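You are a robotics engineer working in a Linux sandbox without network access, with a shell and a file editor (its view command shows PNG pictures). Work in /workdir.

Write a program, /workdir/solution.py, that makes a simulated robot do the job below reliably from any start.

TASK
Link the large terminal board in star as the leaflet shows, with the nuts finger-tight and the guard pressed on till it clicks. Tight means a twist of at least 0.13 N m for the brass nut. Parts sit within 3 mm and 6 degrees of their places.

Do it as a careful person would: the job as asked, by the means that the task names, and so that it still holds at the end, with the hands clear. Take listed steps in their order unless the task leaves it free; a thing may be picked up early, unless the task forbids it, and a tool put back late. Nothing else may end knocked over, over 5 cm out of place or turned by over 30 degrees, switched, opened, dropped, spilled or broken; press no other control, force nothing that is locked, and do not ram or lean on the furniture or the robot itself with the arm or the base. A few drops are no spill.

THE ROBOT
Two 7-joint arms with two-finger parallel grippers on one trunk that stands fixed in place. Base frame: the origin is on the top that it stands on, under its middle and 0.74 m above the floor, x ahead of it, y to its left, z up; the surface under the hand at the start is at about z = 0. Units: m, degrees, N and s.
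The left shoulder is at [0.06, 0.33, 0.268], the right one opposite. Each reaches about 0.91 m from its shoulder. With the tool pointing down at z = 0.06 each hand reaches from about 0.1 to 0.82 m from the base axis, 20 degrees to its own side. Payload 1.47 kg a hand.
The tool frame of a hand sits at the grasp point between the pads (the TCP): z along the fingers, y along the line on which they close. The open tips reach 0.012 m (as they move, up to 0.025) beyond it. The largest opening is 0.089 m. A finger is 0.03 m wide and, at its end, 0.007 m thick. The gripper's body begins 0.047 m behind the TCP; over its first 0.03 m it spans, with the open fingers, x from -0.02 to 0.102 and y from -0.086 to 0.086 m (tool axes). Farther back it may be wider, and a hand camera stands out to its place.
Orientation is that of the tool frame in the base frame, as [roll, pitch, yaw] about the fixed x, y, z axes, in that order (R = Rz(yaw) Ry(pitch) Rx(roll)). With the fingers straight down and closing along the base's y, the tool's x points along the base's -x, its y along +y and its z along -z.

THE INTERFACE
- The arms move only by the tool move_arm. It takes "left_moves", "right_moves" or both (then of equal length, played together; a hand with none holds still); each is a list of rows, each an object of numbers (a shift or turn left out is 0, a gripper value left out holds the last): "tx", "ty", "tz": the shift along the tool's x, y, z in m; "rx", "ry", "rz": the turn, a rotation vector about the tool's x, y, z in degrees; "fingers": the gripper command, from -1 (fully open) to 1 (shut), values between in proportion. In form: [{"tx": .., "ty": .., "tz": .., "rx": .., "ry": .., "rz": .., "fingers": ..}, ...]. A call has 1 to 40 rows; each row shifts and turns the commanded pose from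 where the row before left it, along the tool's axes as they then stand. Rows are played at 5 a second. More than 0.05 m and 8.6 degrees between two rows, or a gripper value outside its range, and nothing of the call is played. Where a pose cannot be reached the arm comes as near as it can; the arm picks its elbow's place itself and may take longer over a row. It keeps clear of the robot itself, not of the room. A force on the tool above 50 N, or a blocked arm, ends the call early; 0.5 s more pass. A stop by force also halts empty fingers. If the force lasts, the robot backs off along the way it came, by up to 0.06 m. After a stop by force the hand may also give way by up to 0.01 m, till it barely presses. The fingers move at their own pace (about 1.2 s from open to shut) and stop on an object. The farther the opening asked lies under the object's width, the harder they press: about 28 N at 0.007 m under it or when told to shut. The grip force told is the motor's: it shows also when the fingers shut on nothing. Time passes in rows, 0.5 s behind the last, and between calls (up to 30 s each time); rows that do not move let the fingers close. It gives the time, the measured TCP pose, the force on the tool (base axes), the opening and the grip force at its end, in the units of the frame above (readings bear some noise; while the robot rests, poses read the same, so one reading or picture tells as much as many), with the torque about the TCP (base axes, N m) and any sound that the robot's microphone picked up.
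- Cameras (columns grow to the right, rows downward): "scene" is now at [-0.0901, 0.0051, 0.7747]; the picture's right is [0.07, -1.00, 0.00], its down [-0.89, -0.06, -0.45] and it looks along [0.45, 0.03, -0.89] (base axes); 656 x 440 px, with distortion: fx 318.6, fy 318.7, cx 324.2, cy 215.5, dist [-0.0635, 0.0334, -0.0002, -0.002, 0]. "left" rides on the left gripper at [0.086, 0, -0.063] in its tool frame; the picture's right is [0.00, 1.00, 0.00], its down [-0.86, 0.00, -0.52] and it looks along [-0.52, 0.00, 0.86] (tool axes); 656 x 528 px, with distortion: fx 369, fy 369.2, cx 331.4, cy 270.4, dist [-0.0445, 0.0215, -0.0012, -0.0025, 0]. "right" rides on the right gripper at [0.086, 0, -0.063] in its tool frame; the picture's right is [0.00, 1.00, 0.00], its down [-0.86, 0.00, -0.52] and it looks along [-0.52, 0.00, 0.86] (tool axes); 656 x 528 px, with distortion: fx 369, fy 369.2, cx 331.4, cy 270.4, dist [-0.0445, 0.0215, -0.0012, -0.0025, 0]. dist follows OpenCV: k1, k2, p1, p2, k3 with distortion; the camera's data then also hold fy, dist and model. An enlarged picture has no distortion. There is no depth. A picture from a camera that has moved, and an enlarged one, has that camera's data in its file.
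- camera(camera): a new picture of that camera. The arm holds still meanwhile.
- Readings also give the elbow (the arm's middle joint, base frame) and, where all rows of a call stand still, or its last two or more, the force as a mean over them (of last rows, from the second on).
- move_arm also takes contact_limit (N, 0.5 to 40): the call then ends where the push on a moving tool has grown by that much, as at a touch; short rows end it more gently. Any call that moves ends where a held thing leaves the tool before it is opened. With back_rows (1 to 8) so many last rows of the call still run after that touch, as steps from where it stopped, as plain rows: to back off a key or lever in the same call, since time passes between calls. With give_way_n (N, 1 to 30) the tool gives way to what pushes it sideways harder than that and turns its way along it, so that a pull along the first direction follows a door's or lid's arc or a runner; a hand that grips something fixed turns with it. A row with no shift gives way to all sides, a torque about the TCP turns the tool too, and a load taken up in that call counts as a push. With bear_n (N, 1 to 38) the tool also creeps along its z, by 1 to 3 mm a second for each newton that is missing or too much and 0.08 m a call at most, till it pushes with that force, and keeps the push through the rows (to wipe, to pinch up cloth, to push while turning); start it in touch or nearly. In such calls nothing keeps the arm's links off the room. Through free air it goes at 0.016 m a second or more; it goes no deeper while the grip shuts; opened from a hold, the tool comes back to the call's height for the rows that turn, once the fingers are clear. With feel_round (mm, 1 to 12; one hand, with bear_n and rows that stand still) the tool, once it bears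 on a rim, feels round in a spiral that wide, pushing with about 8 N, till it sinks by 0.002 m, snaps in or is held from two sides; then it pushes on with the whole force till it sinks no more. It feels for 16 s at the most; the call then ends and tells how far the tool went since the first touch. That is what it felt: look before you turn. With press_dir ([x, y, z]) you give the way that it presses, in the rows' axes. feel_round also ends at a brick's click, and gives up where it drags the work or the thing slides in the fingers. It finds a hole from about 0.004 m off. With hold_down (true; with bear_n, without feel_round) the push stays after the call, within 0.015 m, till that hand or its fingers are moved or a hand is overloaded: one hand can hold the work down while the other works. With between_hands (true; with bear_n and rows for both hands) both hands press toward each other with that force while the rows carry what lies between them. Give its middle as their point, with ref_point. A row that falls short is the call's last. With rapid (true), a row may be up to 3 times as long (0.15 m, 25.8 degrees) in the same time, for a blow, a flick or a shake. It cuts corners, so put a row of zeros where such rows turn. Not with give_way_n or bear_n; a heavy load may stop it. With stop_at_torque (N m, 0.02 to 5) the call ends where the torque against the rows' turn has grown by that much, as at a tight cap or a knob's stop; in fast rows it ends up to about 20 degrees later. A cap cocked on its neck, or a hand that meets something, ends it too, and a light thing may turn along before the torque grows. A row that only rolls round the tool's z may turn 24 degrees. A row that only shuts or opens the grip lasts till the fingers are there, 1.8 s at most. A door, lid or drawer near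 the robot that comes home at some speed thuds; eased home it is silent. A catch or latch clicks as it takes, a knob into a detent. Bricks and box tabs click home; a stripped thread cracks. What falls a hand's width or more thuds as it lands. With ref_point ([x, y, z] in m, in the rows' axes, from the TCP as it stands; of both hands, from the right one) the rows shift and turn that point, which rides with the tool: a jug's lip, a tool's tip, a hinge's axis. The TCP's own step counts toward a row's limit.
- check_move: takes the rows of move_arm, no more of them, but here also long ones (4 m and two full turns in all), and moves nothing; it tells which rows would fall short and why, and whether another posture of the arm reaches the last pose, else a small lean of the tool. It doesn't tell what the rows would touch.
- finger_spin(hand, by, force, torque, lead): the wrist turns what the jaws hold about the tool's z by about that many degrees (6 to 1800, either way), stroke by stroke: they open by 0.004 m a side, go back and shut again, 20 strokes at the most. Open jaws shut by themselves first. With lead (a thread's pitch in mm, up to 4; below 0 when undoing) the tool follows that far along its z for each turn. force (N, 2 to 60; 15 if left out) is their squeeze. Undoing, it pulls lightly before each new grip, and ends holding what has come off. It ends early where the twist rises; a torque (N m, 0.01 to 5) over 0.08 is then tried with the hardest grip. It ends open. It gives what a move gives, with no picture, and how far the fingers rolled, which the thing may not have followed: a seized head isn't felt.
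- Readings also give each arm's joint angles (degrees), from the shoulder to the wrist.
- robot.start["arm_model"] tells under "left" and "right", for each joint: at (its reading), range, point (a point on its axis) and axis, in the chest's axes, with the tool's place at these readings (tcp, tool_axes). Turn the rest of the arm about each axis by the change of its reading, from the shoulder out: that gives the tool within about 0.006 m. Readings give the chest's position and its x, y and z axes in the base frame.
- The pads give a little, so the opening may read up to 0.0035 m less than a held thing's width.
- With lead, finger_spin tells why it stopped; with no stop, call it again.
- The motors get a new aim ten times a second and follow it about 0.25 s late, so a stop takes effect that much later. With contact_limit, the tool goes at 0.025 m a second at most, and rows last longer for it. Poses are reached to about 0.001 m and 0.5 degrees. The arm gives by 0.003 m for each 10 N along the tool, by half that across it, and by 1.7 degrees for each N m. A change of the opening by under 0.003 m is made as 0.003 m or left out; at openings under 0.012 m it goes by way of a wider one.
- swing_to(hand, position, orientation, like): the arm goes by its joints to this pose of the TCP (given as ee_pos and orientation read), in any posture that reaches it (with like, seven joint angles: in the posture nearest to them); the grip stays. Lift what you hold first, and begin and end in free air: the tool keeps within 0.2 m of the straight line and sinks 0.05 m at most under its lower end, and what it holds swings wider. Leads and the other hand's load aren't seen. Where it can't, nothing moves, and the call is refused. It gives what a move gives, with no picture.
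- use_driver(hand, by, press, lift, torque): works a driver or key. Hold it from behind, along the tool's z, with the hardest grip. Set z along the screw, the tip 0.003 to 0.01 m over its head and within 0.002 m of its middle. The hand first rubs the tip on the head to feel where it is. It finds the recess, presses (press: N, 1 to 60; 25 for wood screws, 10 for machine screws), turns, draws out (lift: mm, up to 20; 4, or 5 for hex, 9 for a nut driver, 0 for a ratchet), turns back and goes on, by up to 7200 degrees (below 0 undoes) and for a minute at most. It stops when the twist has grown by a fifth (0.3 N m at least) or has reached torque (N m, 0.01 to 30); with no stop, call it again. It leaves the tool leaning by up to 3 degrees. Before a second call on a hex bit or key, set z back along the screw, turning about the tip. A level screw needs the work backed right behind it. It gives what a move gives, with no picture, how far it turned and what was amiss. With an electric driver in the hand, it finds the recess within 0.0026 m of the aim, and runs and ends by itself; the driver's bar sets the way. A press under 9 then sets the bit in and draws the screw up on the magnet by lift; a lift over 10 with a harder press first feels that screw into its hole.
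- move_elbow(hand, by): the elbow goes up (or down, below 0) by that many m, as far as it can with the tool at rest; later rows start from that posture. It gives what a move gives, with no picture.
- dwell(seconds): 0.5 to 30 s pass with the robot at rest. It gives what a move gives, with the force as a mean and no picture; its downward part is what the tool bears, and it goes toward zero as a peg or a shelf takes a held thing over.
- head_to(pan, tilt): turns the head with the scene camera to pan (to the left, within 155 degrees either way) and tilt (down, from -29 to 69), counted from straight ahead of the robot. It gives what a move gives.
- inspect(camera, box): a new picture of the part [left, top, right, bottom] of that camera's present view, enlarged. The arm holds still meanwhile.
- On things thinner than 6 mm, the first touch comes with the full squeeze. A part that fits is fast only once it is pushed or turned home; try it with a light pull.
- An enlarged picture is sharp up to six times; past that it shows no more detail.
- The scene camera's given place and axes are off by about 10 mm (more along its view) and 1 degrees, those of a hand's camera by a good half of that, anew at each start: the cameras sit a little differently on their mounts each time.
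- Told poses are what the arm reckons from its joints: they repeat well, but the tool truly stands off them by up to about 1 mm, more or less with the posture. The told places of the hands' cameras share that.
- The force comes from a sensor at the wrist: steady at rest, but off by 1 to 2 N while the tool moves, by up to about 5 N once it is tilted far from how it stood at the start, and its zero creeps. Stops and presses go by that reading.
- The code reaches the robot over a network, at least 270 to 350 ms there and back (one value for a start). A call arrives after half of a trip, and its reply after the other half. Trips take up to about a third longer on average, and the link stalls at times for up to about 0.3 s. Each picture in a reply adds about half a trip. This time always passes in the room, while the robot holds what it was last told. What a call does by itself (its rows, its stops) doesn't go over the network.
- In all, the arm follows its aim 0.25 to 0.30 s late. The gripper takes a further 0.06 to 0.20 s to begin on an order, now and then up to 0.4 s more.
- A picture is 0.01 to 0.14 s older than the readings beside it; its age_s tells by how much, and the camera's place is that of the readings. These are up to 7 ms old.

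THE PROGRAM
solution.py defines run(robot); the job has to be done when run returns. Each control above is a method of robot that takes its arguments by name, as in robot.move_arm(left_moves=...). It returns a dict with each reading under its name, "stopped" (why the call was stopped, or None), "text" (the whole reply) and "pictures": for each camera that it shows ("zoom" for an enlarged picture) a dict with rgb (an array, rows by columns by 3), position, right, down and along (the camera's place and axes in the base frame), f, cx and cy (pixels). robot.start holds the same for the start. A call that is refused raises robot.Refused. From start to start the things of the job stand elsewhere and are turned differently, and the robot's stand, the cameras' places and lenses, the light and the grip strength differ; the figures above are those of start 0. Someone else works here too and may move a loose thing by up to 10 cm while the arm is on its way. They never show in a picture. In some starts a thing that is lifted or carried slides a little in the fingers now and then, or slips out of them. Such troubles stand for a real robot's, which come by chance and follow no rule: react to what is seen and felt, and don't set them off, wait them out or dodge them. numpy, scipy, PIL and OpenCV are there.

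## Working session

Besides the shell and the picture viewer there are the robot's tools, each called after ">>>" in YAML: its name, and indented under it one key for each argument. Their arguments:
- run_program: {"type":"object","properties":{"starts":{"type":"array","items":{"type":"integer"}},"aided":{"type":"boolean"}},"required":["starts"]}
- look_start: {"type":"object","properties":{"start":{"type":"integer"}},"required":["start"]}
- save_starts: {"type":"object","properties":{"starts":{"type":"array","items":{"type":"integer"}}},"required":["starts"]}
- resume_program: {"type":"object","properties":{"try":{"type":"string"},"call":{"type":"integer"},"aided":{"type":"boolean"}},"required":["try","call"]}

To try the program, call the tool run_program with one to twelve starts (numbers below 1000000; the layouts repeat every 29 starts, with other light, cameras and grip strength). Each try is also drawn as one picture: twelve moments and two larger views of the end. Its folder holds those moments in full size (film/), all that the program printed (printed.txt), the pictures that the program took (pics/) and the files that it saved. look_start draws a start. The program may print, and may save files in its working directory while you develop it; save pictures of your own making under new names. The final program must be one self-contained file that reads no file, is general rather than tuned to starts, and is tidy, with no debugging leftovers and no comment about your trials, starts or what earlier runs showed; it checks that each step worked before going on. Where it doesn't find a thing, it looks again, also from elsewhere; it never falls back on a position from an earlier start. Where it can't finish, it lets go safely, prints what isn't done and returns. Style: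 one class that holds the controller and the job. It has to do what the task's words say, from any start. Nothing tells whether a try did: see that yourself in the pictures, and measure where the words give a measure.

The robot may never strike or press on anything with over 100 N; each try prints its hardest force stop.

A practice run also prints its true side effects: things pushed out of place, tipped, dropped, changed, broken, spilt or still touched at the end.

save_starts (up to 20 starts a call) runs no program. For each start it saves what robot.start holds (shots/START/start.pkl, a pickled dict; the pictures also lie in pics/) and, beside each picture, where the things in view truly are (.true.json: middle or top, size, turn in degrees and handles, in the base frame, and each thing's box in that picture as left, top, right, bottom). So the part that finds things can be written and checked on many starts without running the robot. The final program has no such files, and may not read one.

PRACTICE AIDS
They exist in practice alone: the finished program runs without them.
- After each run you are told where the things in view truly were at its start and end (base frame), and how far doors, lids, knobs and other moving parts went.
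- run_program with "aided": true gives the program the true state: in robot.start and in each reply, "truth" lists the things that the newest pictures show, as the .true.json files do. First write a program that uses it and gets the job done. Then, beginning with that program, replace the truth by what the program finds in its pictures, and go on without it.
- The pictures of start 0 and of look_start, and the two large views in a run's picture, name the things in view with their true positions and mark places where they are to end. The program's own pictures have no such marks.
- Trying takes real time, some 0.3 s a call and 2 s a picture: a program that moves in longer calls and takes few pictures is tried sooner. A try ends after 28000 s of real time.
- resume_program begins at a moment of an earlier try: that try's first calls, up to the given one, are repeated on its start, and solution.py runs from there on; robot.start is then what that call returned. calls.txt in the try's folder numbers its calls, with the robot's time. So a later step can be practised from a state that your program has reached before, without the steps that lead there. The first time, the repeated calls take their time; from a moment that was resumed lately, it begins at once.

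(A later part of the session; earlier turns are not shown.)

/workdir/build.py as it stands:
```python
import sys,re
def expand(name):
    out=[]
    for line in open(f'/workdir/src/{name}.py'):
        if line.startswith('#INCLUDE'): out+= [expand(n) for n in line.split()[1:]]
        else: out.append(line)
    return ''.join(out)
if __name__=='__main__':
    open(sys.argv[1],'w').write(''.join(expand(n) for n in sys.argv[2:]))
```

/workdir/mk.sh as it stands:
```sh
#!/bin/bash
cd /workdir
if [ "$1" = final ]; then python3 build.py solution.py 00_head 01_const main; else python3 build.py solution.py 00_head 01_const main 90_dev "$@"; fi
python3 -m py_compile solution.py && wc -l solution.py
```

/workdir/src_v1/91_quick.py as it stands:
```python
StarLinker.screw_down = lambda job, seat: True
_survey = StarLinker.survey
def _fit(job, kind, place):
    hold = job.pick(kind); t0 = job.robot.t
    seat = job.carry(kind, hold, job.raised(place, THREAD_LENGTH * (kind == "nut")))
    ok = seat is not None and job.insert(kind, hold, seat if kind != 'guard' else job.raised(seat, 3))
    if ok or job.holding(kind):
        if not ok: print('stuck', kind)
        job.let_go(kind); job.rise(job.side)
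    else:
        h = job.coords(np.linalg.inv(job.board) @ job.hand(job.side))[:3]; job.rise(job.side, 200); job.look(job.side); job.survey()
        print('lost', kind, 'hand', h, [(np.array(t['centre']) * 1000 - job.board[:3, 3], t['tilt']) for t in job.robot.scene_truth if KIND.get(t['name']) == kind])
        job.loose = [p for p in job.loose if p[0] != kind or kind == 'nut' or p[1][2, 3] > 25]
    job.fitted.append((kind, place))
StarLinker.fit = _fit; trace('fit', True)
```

```bash
cd /workdir; cat src/60_fit.py src/90_dev.py src/91_quick.py src/92_drop.py
```

```text
    # ----------------------------------------------------------- fitting a part

    def seatings(self, kind, hold, grip, seat, room):
        """The turns of a seat that leave the fingers some room with a part so held, by the twist that they need."""
        goals = [(self.board @ seat @ self.pose(yaw=yaw) @ np.linalg.inv(hold), seat @ self.pose(yaw=yaw))
                 for yaw in range(0, 360, PARTS[kind]["period"])]
        goals.sort(key=lambda goal: abs(self.twist(self.side, goal[0])))
        return [turned for goal, turned in goals
                for fingers, body in [self.clearance([goal], grip["size"][1] + 9, self.solids())] if fingers > room and body > room + 5]

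    def carry(self, seat):
        """Brings the held part over its seat. Gives the seat, turned to suit the hand; None if it did not get there."""
        side, kind, hold = self.side, self.held["kind"], self.held["pose"]
        for seat in self.seatings(kind, hold, self.held["grip"], seat, -3):
            goal = self.board @ seat @ np.linalg.inv(hold)
            height = self.carrying_height(goal)
            over = self.raised(goal, height - goal[2, 3])
            stops = self.route(side, over, height, [goal])
            if stops:
                # Lengthwise to the box's wall the link could fall into the gap behind it, so it is turned first.
                turned = self.pose(*(stops[0] - over)[:3, 3]) @ over
                if kind == "link" and self.reachable(side, [stops[0], turned, *stops[1:], goal]):
                    stops.insert(1, turned)
                if self.move(side, *stops):
                    return None
                self.move(side, self.raised(goal, PARTS[kind]["entry"] + 16), contact_limit=5)
                return seat if self.holding() else None
        return None

    def check_hold(self, view):
        """Corrects the held part's pose where the hand's camera clearly shows that it slid down or tipped."""
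        kind, hand = self.held["kind"], self.hand(self.side)
        expected = hand @ self.held["pose"]
        view = self.enlarge(view, expected[:3, 3], 0.5 * max(PARTS[kind]["size"]) + 10)
        order = [0, 1, 2, 3, 4, 5] if abs(self.held["pose"][1, 1]) > 0.7 else [1, 0, 2, 3, 5, 4]
        aside, down = [-0.6, 0, 0.6], np.arange(-16, 3, 0.5)
        choices = []
        for margin, axes in ((0, ([-1, 0, 1], aside, [-1, 0, 1], [0], [0], [0])),
                             (0.05, ([0], aside, down, [0], [0], [0])),
                             (0.2, (np.arange(-4, 4.1, 0.5), aside, down, [0], np.arange(-9, 10, 1.5), [0]))):
            for start in self.scan(view, kind, expected, False, [axes[i] for i in order], 0.5):
                share, pose = self.refine([view], kind, start, False, (0.6, 0.6, 0.6, 0.3, 0.5, 0.5), 0.5)
                change = self.coords(np.linalg.inv(expected) @ pose) * [len(axes[i]) > 3 for i in order]
                choices.append((max(share, 0.3) - margin, change))
        self.held["pose"] = self.held["pose"] @ self.pose(*max(choices, key=lambda choice: choice[0])[1])

    def insert(self, seat):
        """Lowers the held part onto its seat, feeling for it if it meets a rim; tells whether it got there."""
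        side, spec = self.side, PARTS[self.held["kind"]]
        slack = min(0.6 * spec["entry"], 5.5)
        for _ in range(3):
            view = self.look(side)
            self.fix_board(view)
            self.check_hold(view)
            goal = self.board @ seat @ np.linalg.inv(self.held["pose"])
            self.lower(side, self.raised(goal, -2), spec["entry"] + 2, spec["push"])
            if self.holding() and slack < self.hand(side)[2, 3] - goal[2, 3] < spec["entry"] + 8:
                down = -(self.hand(side) @ TOOL_TO_HAND)[2, :3]
                self.play(side, [{}] * 10, bear_n=14, feel_round=3, press_dir=list(down))
            short = self.hand(side)[2, 3] - goal[2, 3]
            if not self.holding() or short <= slack:
                return self.holding()
            self.move(side, self.raised(self.hand(side), 8), self.raised(goal, max(spec["entry"] + 16, short + 8)))
        return False

    def upright(self, place, period):
        """The upright hand pose with the fingertips at a place on the board that needs the least twist."""
        poses = [self.board @ place @ self.pose(z=TIP, yaw=yaw) for yaw in range(0, 360, period)]
        return min(poses, key=lambda pose: abs(self.twist(self.side, pose)))

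    def seen_at(self, kind, place):
        """Looks at a place on the board, if need be from several sides. Gives the pose of the part that stands on or
        straight over it, relative to the place; None if there is none."""
        side = self.side
        self.rise(side)
        self.move(side, self.hand(side), gap=FULL_GAP)
        for twist in (None, -50, 50):
            if twist is None or self.hover(self.apply(self.board, place[:3, 3]), 170, twist):
                view = self.look(side)
                self.fix_board(view)
                pose = self.board @ place
                view = self.enlarge(view, pose[:3, 3], 0.9 * max(PARTS[kind]["size"]) + 4)
                axes = ([0], [0], np.arange(-3, 18, 0.5), range(0, 60, 5) if kind == "nut" else [0], [0], [0])
                share, found = max((self.refine([view], kind, start, True, (0.5, 0.5, 2, 3, 1, 1), 0.5)
                                    for start in self.scan(view, kind, pose, True, axes, 0.5)), key=lambda fit: fit[0])
                if share > 0.55:
                    return np.linalg.inv(pose) @ found
        return None

    def spin_nut(self, nut, most):
        """Turns the nut on its stud, by a number of degrees at the most; gives the turn, and whether it ended tight."""
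        side = self.side
        grip = self.upright(self.pose(*nut[:3, 3] - (0, 0, 2), yaw=self.coords(nut)[3]), 60)
        off = self.coords(np.linalg.inv(self.hand(side)) @ grip)
        if np.linalg.norm(off[3:]) > 5 or np.linalg.norm(off[:3]) > 15:
            self.rise(side, grip[2, 3] + 16)
            self.move(side, self.raised(grip, max(16, self.hand(side)[2, 3] - grip[2, 3])), gap=PARTS["nut"]["size"][1] + 9)
        self.lower(side, grip, 10, 5)
        turned = 0.0
        for _ in range(6):
            if abs(turned) > abs(most) - 60:
                break
            stopped = self.call("finger_spin", hand=side, by=float(np.clip(most - turned, -1080, 1080)),
                                lead=float(np.sign(most)) * THREAD_PITCH, torque=TIGHT if most > 0 else 3 * TIGHT)
            turned += np.sign(most) * abs(float(re.search(r"fingers rolled: (-?[\d.]+)", self.reading["text"]).group(1)))
            if stopped:
                return turned, "torque asked" in self.reading["text"]
        return turned, False

    def screw_home(self, place, nut):
        """Runs the nut down until it is tight on the link; a nut that jams on the way is undone. Tells whether it is home."""
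        for _ in range(3):
            due = 360 * (nut - place)[2, 3] / THREAD_PITCH
            turned, tight = self.spin_nut(nut, due + 900)
            found = self.seen_at("nut", place)
            if tight and (abs(turned - due) < 300 or found is not None and found[2, 3] < 1.2):
                return True
            if found is None:
                return False
            nut = place @ found
            if tight:
                self.spin_nut(nut, -360 * (PARTS["nut"]["release"] - found[2, 3]) / THREAD_PITCH - 450)
                self.set_gap(self.side, PARTS["nut"]["size"][1] + 9)
                return False
        return False

    def press_home(self, kind, place, forces):
        """Presses on a part's top with the shut fingers, harder each time; tells whether it clicked or stands home."""
        side, self.heard = self.side, []
        top = self.upright(place @ self.pose(z=PARTS[kind]["size"][2] / 2 + np.interp(0, *TIP_REACH) - TIP), 180)
        self.rise(side, top[2, 3] + 35)
        self.move(side, self.raised(top, 35), gap=0)
        for force in (*forces, None):
            touched = self.lower(side, self.raised(top, -3), 6, 3)
            proud = self.hand(side)[2, 3] - top[2, 3]
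            if not touched or proud > 9:
                return False
            if proud < 1.0 and (kind != "guard" or self.heard or force is None):
                return True
            if force:
                self.play(side, [{}] * 10, bear_n=force)
                self.move(side, self.raised(self.hand(side), 14))
        return False

    def fasten(self, kind, place, seat):
        """Screws or presses home the part that was just set on its seat; tells whether it now sits in its place."""
        if kind == "nut":
            return self.screw_home(place, seat)
        if kind != "link" and not self.press_home(kind, place, (30, 36) if kind == "guard" else (15, 22)):
            return False
        found = self.seen_at(kind, place)
        return found is not None and found[2, 3] < 5 and self.tilt(found) < 4

    def fit(self, kind, place):
        """Does one step of the leaflet, starting over with the part wherever it ends up if something goes wrong."""
        entrance = self.raised(place, PARTS[kind]["release"])
        for _ in range(9):
            self.pick(kind, entrance)
            seat = self.carry(entrance) if self.held["grip"]["fits"] else None
            if seat is not None and self.insert(seat):
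                self.let_go()
                if self.fasten(kind, place, seat):
                    self.fitted.append((kind, place))
                    return
            if self.holding():
                self.lay_down()
            else:
                self.held = None
                self.lose(kind, self.hand(self.side))
        raise RuntimeError(f"the {kind} could not be fitted")

    def work(self):
        for side in SIDES:
            self.park(side)
        self.find_furniture()
        for side in SIDES:
            self.use(side)
            self.calibrate()
        for kind, place in STEPS:
            self.fit(kind, self.pose(*place))

    def withdraw(self):
        """Lets go of what is still held, on the bench, and takes the hands clear."""
        if self.holding():
            self.lay_down()
        self.use(None)

    def run(self):
        for stage in (self.work, self.withdraw):
            try:
                stage()
            except (RuntimeError, self.robot.Refused) as trouble:
                print(f"Stopped: {trouble}.")
        missing = [kind for kind, _ in STEPS[len(self.fitted):]]
        print("Not fitted: " + ", ".join(missing) + "." if missing else "The board is linked in star.")


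# ---------------------------------------------------------------- development wrapper
import sys, pickle, traceback, time as _time
np.set_printoptions(precision=1, suppress=True, linewidth=250)
KIND = {'star link': 'link', 'brass nut': 'nut', 'phase barrier': 'barrier', 'finger guard': 'guard'}
LOG = open('log.txt', 'w')
def log(*a): print(*a, file=LOG, flush=True)
class Spy:
    def __init__(s, robot):
        s.r = robot; s.start = robot.start; s.Refused = robot.Refused; s.n = 0; s.truth = robot.start.get('truth') or []; s.job = None; s.t = 0; s.npic = 0
    def __getattr__(s, name):
        def f(**k):
            r = getattr(s.r, name)(**k); s.n += 1
            if r.get('truth'): s.truth = r['truth']
            if name == 'camera' and k['camera'] == 'scene': s.scene_truth = r.get('truth') or []
            if name in ('camera', 'inspect'):
                log(f'  #{s.n} {name} {k}'); return r
            if name == 'check_move':
                if 'every row' not in r['text']: log(f'  #{s.n} check: no')
                return r
            side = k.get('hand') or ('left' if 'left_moves' in k else 'right')
            kk = {a: (len(b) if a.endswith('moves') else b) for a, b in k.items() if a not in ('position', 'orientation', 'like', 'hand', 'press_dir')}
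            j = s.job; j.reading = r; s.t = r['time']
            extra = [l[:170] for l in r['text'].split('\n') if not re.match(r'(time|left_|right_|chest|head pan|truth|left joints|right joints)', l) and l.strip()]
            log(f'  #{s.n} t{r["time"]:.0f} {name} {side[0]} {list(kk.values())[:1]} {dict(list(kk.items())[1:]) or ""}', j.coords(j.hand(side)), 'F', j.force(side), 'g%.1f' % j.gap(side), extra or '')
            return r
        return f
def true_err(job, kind, pose):
    T = [t for t in job.robot.truth if KIND.get(t['name']) == kind]
    if not T: return ''
    t = min(T, key=lambda t: np.linalg.norm(np.array(t['centre']) * 1000 - pose[:3, 3])); c = job.coords(pose)
    return f"err {c[:3] - np.array(t['centre']) * 1000} yaw {job.wrap(c[3] - t['yaw'] - 90 * (kind == 'barrier'), PARTS[kind]['period']):.1f} tilt {t['tilt']}"
def short(job, v):
    if isinstance(v, np.ndarray): return str(job.coords(v)) if v.shape == (4, 4) else str(v)
    if isinstance(v, dict): return v.get('camera', '{}')
    if isinstance(v, (list, tuple)): return '[' + ', '.join(short(job, x) for x in v[:4]) + ']'
    if isinstance(v, float): return '%.2f' % v
    return str(v)
def trace(name, enter=False):
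    old = getattr(StarLinker, name)
    def f(job, *a, **k):
        if enter: log(f'> {name}', *[short(job, x) for x in a])
        if name == 'study': job._q = []
        was = job.held and job.held['pose']; nl = len(job.loose)
        t = _time.process_time(); r = old(job, *a, **k); more = ''
        if name in ('match', 'settle'): more = true_err(job, a[1], r[1])
        if name == 'check_hold': more = 'moved ' + short(job, np.linalg.inv(was) @ job.held['pose']) + ' ' + true_err(job, job.held['kind'], job.hand(job.side) @ job.held['pose'])
        if name in ('fix_board', 'calibrate', 'find_furniture'): more = 'board ' + short(job, job.board) + ' mount ' + (short(job, job.mount_error[job.side]) if job.side else '')
        if name == 'study': more = ('' if r is None else true_err(job, a[0], r)) + ' q ' + str(np.round(job.__dict__.get('_q', []), 2).tolist()[-3:])
        if name == 'plan_grasp': g = r; more = 'none' if g is None else f"{job.side} cost {g['cost']:.0f} gap {g['gap']} grip {GRIPS[a[0]].index(g['grip'])} {short(job, g['pose'])}"
        if name == 'settle' and sys._getframe(1).f_code.co_name == 'match': return r
        if name == 'refine':
            job._last = r[0]; return r
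        if name == 'agreement': job._q.append(r); return r
        if name == 'drags': log('< drags', len(r), *([('%.0f' % r[0][0]), short(job, r[0][1]), r[0][2][:2, 3]] if r else [])); return r
        if name == 'seen_at': more = 'q %.2f' % job._last
        if name in ('fit', 'lay_down'): more = str([(KIND[t['name']], t['centre'], t['yaw'], t['tilt']) for t in job.robot.truth if KIND.get(t['name']) == (a[0] if a else '')])
        log(f'< {name}', *([] if enter else [short(job, x) for x in a if isinstance(x, str)]), '=', '' if name == 'plan_grasp' else short(job, r), more, '(%.1fs)' % (_time.process_time() - t))
        return r
    setattr(StarLinker, name, f)
for n in ('fit', 'pick', 'carry', 'insert', 'screw_home', 'press_home', 'study', 'lay_down'): trace(n, True)
for n in ('match', 'settle', 'check_hold', 'fix_board', 'calibrate', 'find_furniture', 'plan_grasp', 'seen_at', 'take', 'spin_nut', 'refine', 'laying_pose', 'agreement', 'drags'): trace(n)
def run(robot):
    spy = Spy(robot); job = spy.job = StarLinker(spy)
    try: job.run()
    except Exception: print(traceback.format_exc()[-700:]); log(traceback.format_exc())
    print('t', spy.t, 'calls', spy.n, 'astray', list(job.astray))
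def _fasten(job, kind, place, seat, old=StarLinker.fasten):
    if kind in ('nut', 'guard'): job.rise(job.side); return True
    return old(job, kind, place, seat)
StarLinker.fasten = _fasten
STEPS[-1] = ('guard', (STUD_ROW, 0, 54.5, 90))
import random
DROPS = {'link': 2, 'barrier': 2, 'guard': 1}
def _carry(job, seat, old=StarLinker.carry):
    kind = job.held['kind']; done = job.__dict__.setdefault('_dropped', [])
    if done.count((kind, len(job.fitted))) >= DROPS.get(kind, 0) / (2 if kind == 'barrier' else 1): return old(job, seat)
    done.append((kind, len(job.fitted))); rnd = random.Random(int(job.board[0, 3] * 1000) + len(done)); play = job.play
    def dropping(side, rows, **o):
        job.play = play
        i = int(len(rows) * rnd.uniform(0.1, 0.98)); rows = rows[:i + 2]; rows[i].update(job.jaws(job.held['grip']['size'][1] + 14))
        play(side, rows); job.set_gap(side, 0); log('DROPPED', kind, i)
        return 'dropped'
    job.play = dropping
    r = old(job, seat); job.play = play
    return r
StarLinker.carry = _carry
def _fit2(job, kind, place, old=StarLinker.fit):
    if kind not in DROPS: job.fitted.append((kind, place)); return
    job._studies = 0
    try: old(job, kind, place)
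    except RuntimeError as e:
        print('FAILED', kind, e); log('< FAILED', kind, e); job.astray.pop(kind, None); job.held = None; job.fitted.append((kind, place))
StarLinker.fit = _fit2
def _study(job, kind, point, old=StarLinker.study):
    job._studies += 1
    if job._studies > 8: raise RuntimeError('dev: search cut short')
    return old(job, kind, point)
StarLinker.study = _study
```

```bash
cd /workdir; ./mk.sh 91_quick 92_drop
```

```text
1507 solution.py
```

>>> run_program:
  starts: [166,167,168,169,170,171,172,173]
  aided: true

```text
start 166: the program ran to its end; ended at 2286 s after 1039 calls; force stops 0; side effects: none; picture: runs/021_start166/film.png
truly, at the start (base frame, m): star link middle [0.24, 0.11, 0.018], turned 0.0 degrees; phase barrier middle [0.195, -0.302, 0.03], turned -90.0 degrees; phase barrier middle [0.195, -0.358, 0.03], turned -90.0 degrees; brass nut middle [0.128, 0.01, 0.005], turned -172.0 degrees; brass nut middle [0.355, 0.165, 0.005], turned 118.0 degrees; brass nut middle [0.262, 0.065, 0.005], turned 128.0 degrees; finger guard middle [0.388, -0.322, 0.016], turned 31.0 degrees; leaflet middle [0.591, -0.167, 0.133], turned -81.0 degrees
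truly, at the end (base frame, m): star link middle [0.282, -0.101, 0.046], turned 89.0 degrees; phase barrier middle [0.235, -0.078, 0.06], turned 90.0 degrees; phase barrier middle [0.378, -0.447, 0.002], turned 25.0 degrees; brass nut middle [0.128, 0.01, 0.005], turned -172.0 degrees; brass nut middle [0.355, 0.165, 0.005], turned 118.0 degrees; brass nut middle [0.262, 0.065, 0.005], turned 128.0 degrees; finger guard middle [0.399, -0.422, 0.018], turned 157.0 degrees
FAILED barrier dev: search cut short
FAILED guard the guard could not be fitted
The board is linked in star.
t 2286.2 calls 1039 astray []

start 167: the program ran to its end; ended at 963 s after 524 calls; force stops 0; side effects: none; picture: runs/021_start167/film.png
truly, at the start (base frame, m): star link middle [0.34, 0.06, 0.018], turned 0.0 degrees; phase barrier middle [0.295, -0.352, 0.03], turned -90.0 degrees; phase barrier middle [0.295, -0.408, 0.03], turned -90.0 degrees; brass nut middle [0.263, 0.128, 0.005], turned 150.0 degrees; brass nut middle [0.346, 0.112, 0.005], turned 128.0 degrees; brass nut middle [0.174, -0.07, 0.005], turned 4.0 degrees; finger guard middle [0.357, -0.52, 0.016], turned -6.0 degrees; leaflet middle [0.641, -0.084, 0.133], turned -74.0 degrees
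truly, at the end (base frame, m): star link middle [0.382, -0.15, 0.046], turned -90.0 degrees; phase barrier middle [0.335, -0.128, 0.06], turned 90.0 degrees; phase barrier middle [0.335, -0.172, 0.06], turned -90.0 degrees; brass nut middle [0.263, 0.128, 0.005], turned 150.0 degrees; brass nut middle [0.346, 0.112, 0.005], turned 128.0 degrees; brass nut middle [0.174, -0.07, 0.005], turned 4.0 degrees; finger guard middle [0.383, -0.15, 0.053], turned 90.0 degrees
The board is linked in star.
t 962.8 calls 524 astray []

start 168: the program ran to its end; ended at 1737 s after 891 calls; force stops 0; side effects: none; picture: runs/021_start168/film.png
truly, at the start (base frame, m): star link middle [0.29, 0.16, 0.018], turned 0.0 degrees; phase barrier middle [0.245, -0.252, 0.03], turned -90.0 degrees; phase barrier middle [0.245, -0.308, 0.03], turned -90.0 degrees; brass nut middle [0.533, 0.055, 0.005], turned -170.0 degrees; brass nut middle [0.488, 0.064, 0.005], turned -73.0 degrees; brass nut middle [0.297, 0.291, 0.005], turned 101.0 degrees; finger guard middle [0.145, -0.175, 0.016], turned -60.0 degrees; leaflet middle [0.665, -0.054, 0.133], turned -91.0 degrees
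truly, at the end (base frame, m): star link middle [0.333, -0.05, 0.046], turned 90.0 degrees; phase barrier middle [0.285, -0.028, 0.06], turned 90.0 degrees; phase barrier middle [0.285, -0.072, 0.06], turned 90.0 degrees; brass nut middle [0.533, 0.055, 0.005], turned -170.0 degrees; brass nut middle [0.488, 0.064, 0.005], turned -73.0 degrees; brass nut middle [0.297, 0.291, 0.005], turned 101.0 degrees; finger guard middle [0.333, -0.05, 0.053], turned 90.0 degrees
The board is linked in star.
t 1736.4 calls 891 astray []

start 169: the program ran to its end; ended at 1097 s after 574 calls; force stops 1, the hardest at 50 N; side effects: none; picture: runs/021_start169/film.png
truly, at the start (base frame, m): star link middle [0.24, 0.16, 0.018], turned 0.0 degrees; phase barrier middle [0.195, -0.252, 0.03], turned -90.0 degrees; phase barrier middle [0.195, -0.308, 0.03], turned -90.0 degrees; brass nut middle [0.374, 0.092, 0.005], turned 63.0 degrees; brass nut middle [0.251, 0.268, 0.005], turned -178.0 degrees; brass nut middle [0.154, 0.117, 0.005], turned -17.0 degrees; finger guard middle [0.081, -0.115, 0.016], turned 140.0 degrees; leaflet middle [0.58, 0.02, 0.133], turned -106.0 degrees
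truly, at the end (base frame, m): star link middle [0.283, -0.051, 0.046], turned -90.0 degrees; phase barrier middle [0.235, -0.028, 0.06], turned -90.0 degrees; phase barrier middle [0.235, -0.072, 0.06], turned -90.0 degrees; brass nut middle [0.374, 0.092, 0.005], turned 63.0 degrees; brass nut middle [0.251, 0.268, 0.005], turned -178.0 degrees; brass nut middle [0.154, 0.117, 0.005], turned -17.0 degrees; finger guard middle [0.283, -0.052, 0.055], turned -90.0 degrees
The board is linked in star.
t 1096.5 calls 574 astray []

start 170: the program ran to its end; ended at 1450 s after 765 calls; force stops 0; side effects: none; picture: runs/021_start170/film.png
truly, at the start (base frame, m): star link middle [0.34, 0.21, 0.018], turned 0.0 degrees; phase barrier middle [0.295, -0.202, 0.03], turned -90.0 degrees; phase barrier middle [0.295, -0.258, 0.03], turned -90.0 degrees; brass nut middle [0.208, 0.212, 0.005], turned 115.0 degrees; brass nut middle [0.145, 0.263, 0.005], turned -146.0 degrees; brass nut middle [0.485, 0.283, 0.005], turned -96.0 degrees; finger guard middle [0.144, -0.09, 0.016], turned -17.0 degrees; leaflet middle [0.703, 0.04, 0.133], turned -99.0 degrees
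truly, at the end (base frame, m): star link middle [0.289, -0.004, 0.027], turned -92.0 degrees; phase barrier middle [0.335, 0.022, 0.06], turned 90.0 degrees; phase barrier middle [0.335, -0.023, 0.06], turned -90.0 degrees; brass nut middle [0.208, 0.212, 0.005], turned 115.0 degrees; brass nut middle [0.145, 0.263, 0.005], turned -146.0 degrees; brass nut middle [0.485, 0.283, 0.005], turned -96.0 degrees; finger guard middle [0.383, 0.0, 0.053], turned 90.0 degrees
FAILED link dev: search cut short
The board is linked in star.
t 1450.0 calls 765 astray []

start 171: the program ran to its end; ended at 1272 s after 690 calls; force stops 0; side effects: none; picture: runs/021_start171/film.png
truly, at the start (base frame, m): star link middle [0.34, 0.21, 0.018], turned 0.0 degrees; phase barrier middle [0.295, -0.202, 0.03], turned -90.0 degrees; phase barrier middle [0.295, -0.258, 0.03], turned -90.0 degrees; brass nut middle [0.194, 0.213, 0.005], turned -70.0 degrees; brass nut middle [0.221, 0.062, 0.005], turned 103.0 degrees; brass nut middle [0.538, 0.051, 0.005], turned -78.0 degrees; finger guard middle [0.41, -0.288, 0.016], turned -137.0 degrees; leaflet middle [0.702, 0.082, 0.133], turned -89.0 degrees
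truly, at the end (base frame, m): star link middle [0.362, -0.003, 0.046], turned -90.0 degrees; phase barrier middle [0.335, 0.023, 0.06], turned -90.0 degrees; phase barrier middle [0.335, -0.023, 0.06], turned -90.0 degrees; brass nut middle [0.194, 0.213, 0.005], turned -70.0 degrees; brass nut middle [0.221, 0.062, 0.005], turned 103.0 degrees; brass nut middle [0.538, 0.051, 0.005], turned -78.0 degrees; finger guard middle [0.385, 0.0, 0.053], turned -90.0 degrees
FAILED link dev: search cut short
The board is linked in star.
t 1271.9 calls 690 astray []

start 172: the program ran to its end; ended at 1806 s after 986 calls; force stops 0; side effects: none; picture: runs/021_start172/film.png
truly, at the start (base frame, m): star link middle [0.29, 0.16, 0.018], turned 0.0 degrees; phase barrier middle [0.245, -0.252, 0.03], turned -90.0 degrees; phase barrier middle [0.245, -0.308, 0.03], turned -90.0 degrees; brass nut middle [0.43, 0.124, 0.005], turned 21.0 degrees; brass nut middle [0.217, 0.258, 0.005], turned -9.0 degrees; finger guard middle [0.296, -0.195, 0.016], turned -177.0 degrees; leaflet middle [0.629, 0.036, 0.133], turned -104.0 degrees
truly, at the end (base frame, m): star link middle [0.333, -0.05, 0.046], turned 90.0 degrees; phase barrier middle [0.464, -0.26, 0.002], turned 33.0 degrees; phase barrier middle [0.285, -0.072, 0.06], turned 90.0 degrees; brass nut middle [0.43, 0.124, 0.005], turned 21.0 degrees; brass nut middle [0.217, 0.258, 0.005], turned -9.0 degrees; brass nut middle [0.09, 0.03, 0.005], turned -11.0 degrees; finger guard middle [0.397, -0.232, 0.015], turned -169.0 degrees
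FAILED barrier the barrier could not be fitted
FAILED guard the guard could not be fitted
The board is linked in star.
t 1806.2 calls 986 astray []

start 173: the program ran to its end; ended at 1398 s after 779 calls; force stops 0; side effects: none; picture: runs/021_start173/film.png
truly, at the start (base frame, m): star link middle [0.19, 0.21, 0.018], turned 0.0 degrees; phase barrier middle [0.145, -0.202, 0.03], turned -90.0 degrees; phase barrier middle [0.145, -0.258, 0.03], turned -90.0 degrees; brass nut middle [0.269, 0.141, 0.005], turned -132.0 degrees; brass nut middle [0.195, 0.143, 0.005], turned 90.0 degrees; brass nut middle [0.232, 0.264, 0.005], turned -104.0 degrees; finger guard middle [0.297, -0.279, 0.016], turned -154.0 degrees; leaflet middle [0.547, 0.081, 0.133], turned -86.0 degrees
truly, at the end (base frame, m): star link middle [0.232, 0.001, 0.046], turned -90.0 degrees; phase barrier middle [0.185, 0.022, 0.06], turned 90.0 degrees; phase barrier middle [0.319, -0.403, 0.002], turned 25.0 degrees; brass nut middle [0.269, 0.141, 0.005], turned -132.0 degrees; brass nut middle [0.195, 0.143, 0.005], turned 90.0 degrees; brass nut middle [0.232, 0.264, 0.005], turned -104.0 degrees; finger guard middle [0.231, 0.002, 0.055], turned -91.0 degrees
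FAILED barrier dev: search cut short
The board is linked in star.
t 1398.1 calls 779 astray []
```

```bash
cd /workdir; cat tmp/ev.py; python3 tmp/ev.py 021_start166 0 400 | cut -c1-230 | head -150
```

```text
import sys,re
# usage: ev.py run [first] [n]: events of a log
L=open(f'/workdir/runs/{sys.argv[1]}/log.txt').read().split('\n')
out=[f'{i}:'+re.sub(r'\s+',' ',l)[:190] for i,l in enumerate(L) if (re.match(r'[<>D]',l) and not re.search(r'fix_board|calibrate|match|> carry|> insert|< pick|> pick|> study|furnit|> press|> lay|laying|< lay',l)) or 'stopped in' in l and 'changed' not in l]
a=int(sys.argv[2]) if len(sys.argv)>2 else 0; n=int(sys.argv[3]) if len(sys.argv)>3 else 40
print('\n'.join(out[a:a+n])); print(len(out))
32:> fit link [22.5 0. 45.5 90. 0. 0. ]
57:< plan_grasp link = left cost 17 gap 34 grip 0 [ 241.3 109.5 34. -179.9 0. 0. ] (1.1s)
61:< settle link = [0.85, [241.1 110.2 17.5 -0. 0. 0. ]] err [ 1.1 0.2 -0.5] yaw -0.0 tilt 0 (0.1s)
62:< plan_grasp link = left cost 15 gap 34 grip 0 [241.1 110.2 34. 180. 0. 0. ] (1.0s)
68:< take link = True (0.0s)
73:DROPPED link 21
74:< carry = None (0.1s)
90:< study = None q [0.37] (8.7s)
131:< study = [259.7 -65.2 47.4 -71.6 0.3 -89.9] err [ 0.7 -0.2 0.4] yaw 0.4 tilt 90 q [0.6, 0.63] (12.2s)
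132:< plan_grasp link = right cost 123 gap 15 grip 2 [247.2 -27.7 79.7 108.4 -15. 0. ] (1.2s)
139:< take link = True (0.0s)
171:< study = [ 437.8 -441.2 1.8 155. -0. -0.5] err [ 0.8 -0.2 -0.2] yaw 0.0 tilt 180 q [0.72, 0.89] (9.2s)
172:< plan_grasp link = right cost 21 gap 34 grip 0 [ 437.8 -441.2 25.8 155. 0. 0. ] (0.1s)
179:< take link = True (0.0s)
184:DROPPED link 4
185:< carry = None (0.1s)
208:< study = [ 436. -443.2 1.7 -4.6 -0.1 0.3] err [ 1. -0.2 -0.3] yaw 0.4 tilt 180 q [0.72, 0.87] (9.2s)
209:< plan_grasp link = right cost 25 gap 34 grip 0 [ 436. -443.2 25.8 175.4 0. 0. ] (0.1s)
216:< take link = True (0.0s)
221:< carry = [ 22.5 0. 50.5 -90. 0. 0. ] (0.1s)
225:< check_hold = None moved [-0. 0. 0. 0. 0. 0.] err [-0.6 1. 1.1] yaw 0.2 tilt 179 (1.4s)
228: #220 t447 move_arm r [10] {'bear_n': 14, 'feel_round': 3} [282.5 -99. 68.5 -90.9 -0.3 0.2] F [0.1 0. 0.8] g21.9 ['the right tool went since the first touch: [-0.0007, 0.0001, -0.0147]', 'st
229:< insert = True (1.5s)
235:< seen_at link = [ 0. 0. 2.3 -0.7 -1.4 0.2] q 0.54 (0.1s)
236:< fit = None [('link', [0.282, -0.101, 0.046], 89.0, 180)] (48.8s)
237:> fit barrier [-25. 22.5 60. 0. 0. 0. ]
239:< plan_grasp barrier = right cost 29 gap 16 grip 0 [ 202.6 -303. 66. 179.7 -15. 0. ] (0.6s)
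244:< settle barrier = [0.94, [ 195.9 -302.5 30. 0.1 0. 0. ]] err [ 0.9 -0.5 0. ] yaw 0.1 tilt 0 (0.1s)
245:< plan_grasp barrier = right cost 27 gap 16 grip 0 [ 202.3 -302.4 66. -179.9 -15. 0. ] (0.6s)
251:< take barrier = True (0.0s)
256:DROPPED barrier 5
257:< carry = None (0.0s)
280:< study = [ 217.6 -175.9 35.3 0.1 0.2 -42.3] err [ 0.6 -0.9 0.3] yaw 0.1 tilt 42 q [0.74, 0.83] (7.7s)
281:< plan_grasp barrier = right cost 179 gap 45 grip 3 [ 217.6 -176.1 61.4 90.1 28. 0. ] (2.2s)
282:< drags 0
289:< take barrier = True (0.0s)
321:< study = [ 384.7 -466.4 24.1 -21. -0.4 0. ] err [ 0.7 -0.4 0.1] yaw -1.0 tilt 0 q [0.85, 0.92] (7.6s)
322:< plan_grasp barrier = right cost 5 gap 16 grip 0 [ 384.7 -466.4 57.1 159. 0. 0. ] (0.5s)
329:< take barrier = True (0.0s)
334:< carry = [-25. 22.5 60. 180. 0. 0. ] (0.1s)
339:< check_hold = None moved [ 0. 0. 0. 0. 0. -0.] err [ 0.8 -0.5 0.6] yaw 0.1 tilt 0 (0.6s)
342:< insert = True (0.6s)
349:< press_home = True (0.0s)
355:< seen_at barrier = [ 0.4 -0.2 0.8 0.6 -0.2 -0.2] q 0.82 (0.1s)
356:< fit = None [('barrier', [0.235, -0.078, 0.06], 90.0, 0), ('barrier', [0.195, -0.358, 0.03], -90.0, 0)] (20.5s)
357:> fit barrier [-25. -22.5 60. 0. 0. 0. ]
359:< plan_grasp barrier = right cost 28 gap 16 grip 0 [ 202.8 -359.1 66. 179.8 -15. 0. ] (0.5s)
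364:< settle barrier = [0.95, [ 195.4 -358.7 30. 0. 0. 0. ]] err [ 0.4 -0.7 0. ] yaw 0.0 tilt 0 (0.1s)
365:< plan_grasp barrier = right cost 27 gap 16 grip 0 [ 201.9 -358.7 66. -180. -15. 0. ] (0.5s)
371:< take barrier = True (0.0s)
376:DROPPED barrier 6
377:< carry = None (0.0s)
400:< study = [ 216.6 -271.3 6.4 2.9 0.3 -99.4] err [ 0.6 -0.3 0.4] yaw 2.9 tilt 100 q [0.83, 0.82] (6.9s)
405:< plan_grasp barrier = left cost 124 gap 52 grip 3 [ 216. -259.4 28.4 92.9 0. 0. ] (0.7s)
412:< take barrier = True (0.0s)
439:< study = [499.9 162.9 2. -20.2 -0.1 -90. ] err [0.9 0.9 0. ] yaw 67.8 tilt 90 q [0.91, 0.92] (5.1s)
440:< plan_grasp barrier = left cost 94 gap 60 grip 4 [499.9 162.9 24. 159.8 0. 0. ] (0.3s)
447:< take barrier = True (0.0s)
484:< study = [503.2 172.3 1.5 -19.9 0.1 -89.7] err [ 1.2 1.3 -0.5] yaw 68.1 tilt 90 q [0.91, 0.91] (6.6s)
489:< plan_grasp barrier = right cost 107 gap 60 grip 4 [491.9 176.4 23.7 160.1 0. 0. ] (3.1s)
496:< take barrier = True (0.0s)
528:< study = [503.1 174. 1.7 159.7 -0.1 90.1] err [ 1.1 1. -0.3] yaw 67.7 tilt 90 q [0.91, 0.92] (6.3s)
533:< plan_grasp barrier = right cost 107 gap 60 grip 4 [491.8 178.1 23.7 159.7 0. 0. ] (2.7s)
540:< take barrier = True (0.0s)
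572:< study = [504.6 175.3 1.9 -20.4 0.1 -89.9] err [ 0.6 1.3 -0.1] yaw 67.6 tilt 90 q [0.91, 0.92] (6.0s)
577:< plan_grasp barrier = right cost 107 gap 60 grip 4 [493.4 179.5 23.9 159.6 0. 0. ] (3.0s)
584:< take barrier = True (0.0s)
616:< study = [505.3 176.2 2.4 -20.1 -0.3 -90. ] err [1.3 0.2 0.4] yaw 67.9 tilt 90 q [0.92, 0.92] (6.4s)
621:< plan_grasp barrier = right cost 107 gap 60 grip 4 [494. 180.3 24.4 159.9 0. 0. ] (2.9s)
629:< take barrier = False (0.0s)
655:< study = [506.2 177.3 2.3 -20.1 0.1 -90.3] err [1.2 0.3 0.3] yaw 67.9 tilt 90 q [0.92, 0.92] (7.9s)
664:< plan_grasp barrier = right cost 110 gap 60 grip 4 [494.9 181.5 24.3 -20.1 0. 0. ] (3.3s)
672:< take barrier = False (0.0s)
699:< study = [507.1 180.1 1.7 -20.5 -0.3 -90.1] err [ 1.1 1.1 -0.3] yaw 67.5 tilt 90 q [0.91, 0.91] (6.3s)
716:< plan_grasp barrier = right cost 155 gap 60 grip 4 [495.9 184.3 23.7 -20.5 0. 0. ] (3.6s)
723:< take barrier = True (0.0s)
734:< FAILED barrier dev: search cut short
735:> fit guard [22.5 0. 54.5 90. 0. 0. ]
737:< plan_grasp guard = right cost 2 gap 43 grip 0 [ 388.8 -322.7 38.5 -148.5 0. 0. ] (0.5s)
741:< settle guard = [0.64, [ 389. -323. 15.5 31.4 0. 0. ]] err [ 1. -1. -0.5] yaw 0.4 tilt 0 (0.1s)
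742:< plan_grasp guard = right cost 1 gap 43 grip 0 [ 389. -323. 38.5 -148.6 0. 0. ] (0.5s)
748:< take guard = True (0.0s)
753:DROPPED guard 3
754:< carry = None (0.1s)
777:< study = [ 462.1 -378.3 16.4 -128. 0.2 179.5] err [ 1.1 -0.3 0.4] yaw -0.0 tilt 180 q [0.72, 0.82] (10.3s)
778:< plan_grasp guard = right cost 76 gap 43 grip 1 [ 462.1 -378.3 48.9 52. 0. 0. ] (0.1s)
785:< take guard = True (0.0s)
817:< study = [ 402.2 -422.2 19. -22.3 -0.2 167.1] err [ 0.2 -0.2 1. ] yaw -0.3 tilt 168 q [0.85, 0.83] (10.4s)
818:< plan_grasp guard = right cost 88 gap 43 grip 1 [ 405. -415.5 50.7 157.7 0. 12.9] (0.1s)
825:< take guard = True (0.0s)
857:< study = [ 399.5 -422.7 19.4 -24.2 -0.1 165.9] err [ 0.5 -0.7 0.4] yaw -0.2 tilt 166 q [0.85, 0.83] (9.9s)
858:< plan_grasp guard = right cost 89 gap 43 grip 1 [ 402.7 -415.4 50.9 155.8 0. 14.1] (0.1s)
865:< take guard = True (0.0s)
897:< study = [ 400.3 -423. 19.1 156.1 0.2 -166.2] err [0.3 0. 0.1] yaw 0.1 tilt 166 q [0.85, 0.84] (9.9s)
898:< plan_grasp guard = right cost 89 gap 43 grip 1 [ 403.5 -415.9 50.6 156.1 0. 13.8] (0.1s)
905:< take guard = True (0.0s)
937:< study = [ 400.3 -422.5 18.8 -23.9 -0.2 166.5] err [ 1.3 -0.5 -0.2] yaw 0.1 tilt 167 q [0.84, 0.83] (8.8s)
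938:< plan_grasp guard = right cost 89 gap 43 grip 1 [ 403.4 -415.6 50.4 156. 0. 13.5] (0.1s)
945:< take guard = True (0.0s)
977:< study = [ 400.3 -422.3 18.9 -23.8 -0.1 166.5] err [ 1.3 -0.3 -0.1] yaw 0.2 tilt 167 q [0.86, 0.83] (9.3s)
978:< plan_grasp guard = right cost 89 gap 43 grip 1 [ 403.3 -415.4 50.5 156.2 0. 13.5] (0.1s)
985:< take guard = True (0.0s)
1017:< study = [ 400.6 -422.4 19. 156.7 0.1 -167. ] err [ 0.6 -0.4 1. ] yaw -0.3 tilt 168 q [0.84, 0.83] (9.2s)
1018:< plan_grasp guard = right cost 88 gap 43 grip 1 [ 403.5 -415.6 50.7 156.6 0. 13. ] (0.1s)
1025:< take guard = True (0.0s)
1057:< study = [ 399.8 -422.2 18.8 157.5 0.3 -167.8] err [ 0.8 -0.2 0.8] yaw 0.5 tilt 168 q [0.86, 0.83] (9.3s)
1058:< plan_grasp guard = right cost 87 gap 43 grip 1 [ 402.4 -415.8 50.5 157.5 0. 12.2] (0.1s)
1065:< take guard = True (0.0s)
1075:< FAILED guard the guard could not be fitted
109
```

```bash
cd /workdir; sed -n 440,500p runs/021_start166/log.txt | cut -c1-220
```

```text
< study = [499.9 162.9   2.  -20.2  -0.1 -90. ] err [0.9 0.9 0. ] yaw 67.8 tilt 90 q [0.91, 0.92] (5.1s)
< plan_grasp barrier =  left cost 94 gap 60 grip 4 [499.9 162.9  24.  159.8   0.    0. ] (0.3s)
  #410 t794 move_arm l [15]  [493.  144.5  99.4 160.    0.1  -0. ] F [0.5 0.4 0.1] g88.8 
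  #411 t795 move_arm l [1]  [499.6 162.7  98.9 160.    0.1   0.1] F [0.7 0.2 0.2] g59.9 
  #412 t799 move_arm l [3] {'contact_limit': 8} [500.2 162.7  43.7 159.5   0.1   0.1] F [ 0.3  0.1 -0.2] g59.9 
  #413 t800 move_arm l [4] {'contact_limit': 8} [499.7 162.9  24.6 159.6   0.1   0.1] F [0.5 0.4 0.2] g59.9 
  #414 t802 move_arm l [1]  [499.6 162.7  24.9 159.6   0.   -0.4] F [0.4 0.2 0.6] g48.1 
  #415 t804 move_arm l [3] {'contact_limit': 20} [499.6 163.4  46.7 159.6   0.   -0.4] F [ 0.1  0.1 -0.1] g48.1 
< take barrier = True  (0.0s)
< pick = None  (5.4s)
> lay_down
< laying_pose = [ 0.   0.  24.6 -0.   0.  -0. ]  (0.0s)
  #417 t806 move_arm l [6]  [501.7 169.7  68.8 160.1   0.    0.2] F [ 0.6  0.5 -0.6] g48.1 
  #418 t809 move_arm l [2] {'contact_limit': 8} [502.1 168.8  40.6 160.1   0.    0.2] F [ 0.4  0.1 -0.1] g48.1 
  #419 t810 move_arm l [3] {'contact_limit': 3} [501.6 169.1  25.2 160.1  -0.1  -0.3] F [0.5 0.2 0. ] g48.1 
  #420 t811 move_arm l [1]  [501.5 169.1  25.1 160.1  -0.1  -0.3] F [0.4 0.2 0.1] g56.7 
  #421 t814 move_arm l [7]  [501.4 168.9  70.9 160.1  -0.1  -0.3] F [ 0.5 -0.1  0.1] g56.7 
< lay_down = None [] (0.1s)
> pick barrier [-25.  -22.5  60.    0.    0.    0. ]
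> study barrier [501.7 169.2   2.6]
  #422 t816 move_arm l [3]  [501.4 168.4 149.5 160.    0.   -0.3] F [0.4 0.4 0. ] g56.7 
  #423 t822 move_arm l [27]  [ 127.7  602.9  359.7 -104.1   -0.1    0. ] F [0.5 0.2 0.1] g56.7 
  #424 t826 swing_to l []  [ 159.2  727.8  360.4 -104.    -0.1   -0.2] F [ 0.8  0.2 -0.1] g56.7 
  #425 t830 swing_to r []  [ 127.7 -601.6  360.4  103.9    0.     0.1] F [-0.3 -0.8  0.1] g88.8 
  #426 t835 move_arm r [19]  [ 312.1 -211.1  359.9 -154.7    0.     0.4] F [-0.2 -0.6  0.1] g88.8 
  #428 t841 move_arm r [22]  [472.8 167.7 152.5   3.4   0.3   0.4] F [-0.3 -0.4 -0.2] g88.8 
  #429 camera {'camera': 'right'}
  #431 t845 move_arm r [14]  [500.1 199.2 150.8 -86.5   0.    0.1] F [-0.9 -0.3 -0.2] g88.8 
  #432 camera {'camera': 'right'}
  #434 t849 move_arm r [8]  [479.  188.9 149.9 -41.4   0.    0.3] F [-0.4 -0.4 -0.2] g88.8 
  #435 camera {'camera': 'right'}
  #436 t863 move_arm r [40]  [ 182.9 -574.3  363.5  125.5    0.1    0.1] F [-0.2 -0.1 -0.2] g88.8 
  #437 t864 move_arm r [3]  [ 126.1 -600.1  363.3  103.9    0.1   -0.3] F [-0.3 -0.6  0.2] g88.8 
  #438 t869 swing_to r []  [ 159.2 -728.2  359.8  104.     0.    -0.1] F [-0.8 -0.7 -0.1] g88.8 
  #439 t873 swing_to l []  [ 128.   601.8  360.4 -104.2    0.1    0.2] F [0.6 0.1 0. ] g56.7 
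  #440 t878 move_arm l [19]  [315.  211.7 359.1 155.3  -0.3   0. ] F [ 0.9  0.2 -0.1] g56.7 
  #442 t883 move_arm l [20]  [490.9 196.3 150.1 -64.9  -0.3   0.1] F [ 0.5 -0.1  0.3] g88.8 
  #443 camera {'camera': 'left'}
  #444 inspect {'camera': 'left', 'box': [265, 193, 408, 308]}
  #446 t893 move_arm l [36]  [476.5 157.7 150.3  25.1   0.    0.3] F [ 0.8 -0.1  0. ] g88.8 
  #447 camera {'camera': 'left'}
  #448 inspect {'camera': 'left', 'box': [265, 193, 408, 308]}
  #450 t897 move_arm l [8]  [493.9 142.8 150.4  70.4   0.1   0.1] F [0.5 0.4 0. ] g88.8 
  #451 camera {'camera': 'left'}
  #452 inspect {'camera': 'left', 'box': [267, 193, 410, 308]}
< study = [503.2 172.3   1.5 -19.9   0.1 -89.7] err [ 1.2  1.3 -0.5] yaw 68.1 tilt 90 q [0.91, 0.91] (6.6s)
  #453 t908 move_arm l [33]  [ 128.   603.8  358.4 -104.2   -0.1    0.1] F [0.9 0.  0. ] g88.8 
  #454 t916 swing_to l []  [ 158.9  728.   359.9 -104.1    0.     0.1] F [1.  0.3 0. ] g88.8 
  #455 t920 swing_to r []  [ 127.9 -601.3  359.6  103.8    0.1   -0. ] F [-0.1 -0.7 -0.3] g88.8 
  #456 t924 move_arm r [19]  [ 312.5 -210.8  360.9 -154.7    0.1   -0.1] F [-0.2 -0.3 -0.1] g88.8 
< plan_grasp barrier =  right cost 107 gap 60 grip 4 [491.9 176.4  23.7 160.1   0.    0. ] (3.1s)
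  #458 t930 move_arm r [18]  [499.1 194.2  98.3 159.9   0.    0.1] F [-0.3 -0.8 -0.1] g88.8 
  #459 t932 move_arm r [1]  [492.4 176.2  98.2 160.3   0.    0.1] F [-0.6 -0.5 -0.3] g59.9 
  #460 t935 move_arm r [3] {'contact_limit': 8} [491.6 176.6  41.7 160.3  -0.1   0.2] F [-0.8 -0.5  0. ] g59.9 
  #461 t938 move_arm r [4] {'contact_limit': 4} [492.  176.4  21.8 159.9   0.   -0.3] F [ 0.8 -0.8  2.2] g59.9 
  #462 t939 move_arm r [1]  [491.6 176.6  24.  159.9   0.   -0.1] F [-1.7 -3.1  6.2] g48.1 
  #463 t942 move_arm r [3] {'contact_limit': 20} [491.5 176.8  42.7 159.9  -0.1  -0.3] F [-0.3 -1.1 -0.1] g48.1 
< take barrier = True  (0.0s)
< pick = None  (9.7s)
> lay_down
< laying_pose = [ 0.   0.  22.3  0.   0.1  0.3]  (0.0s)
```

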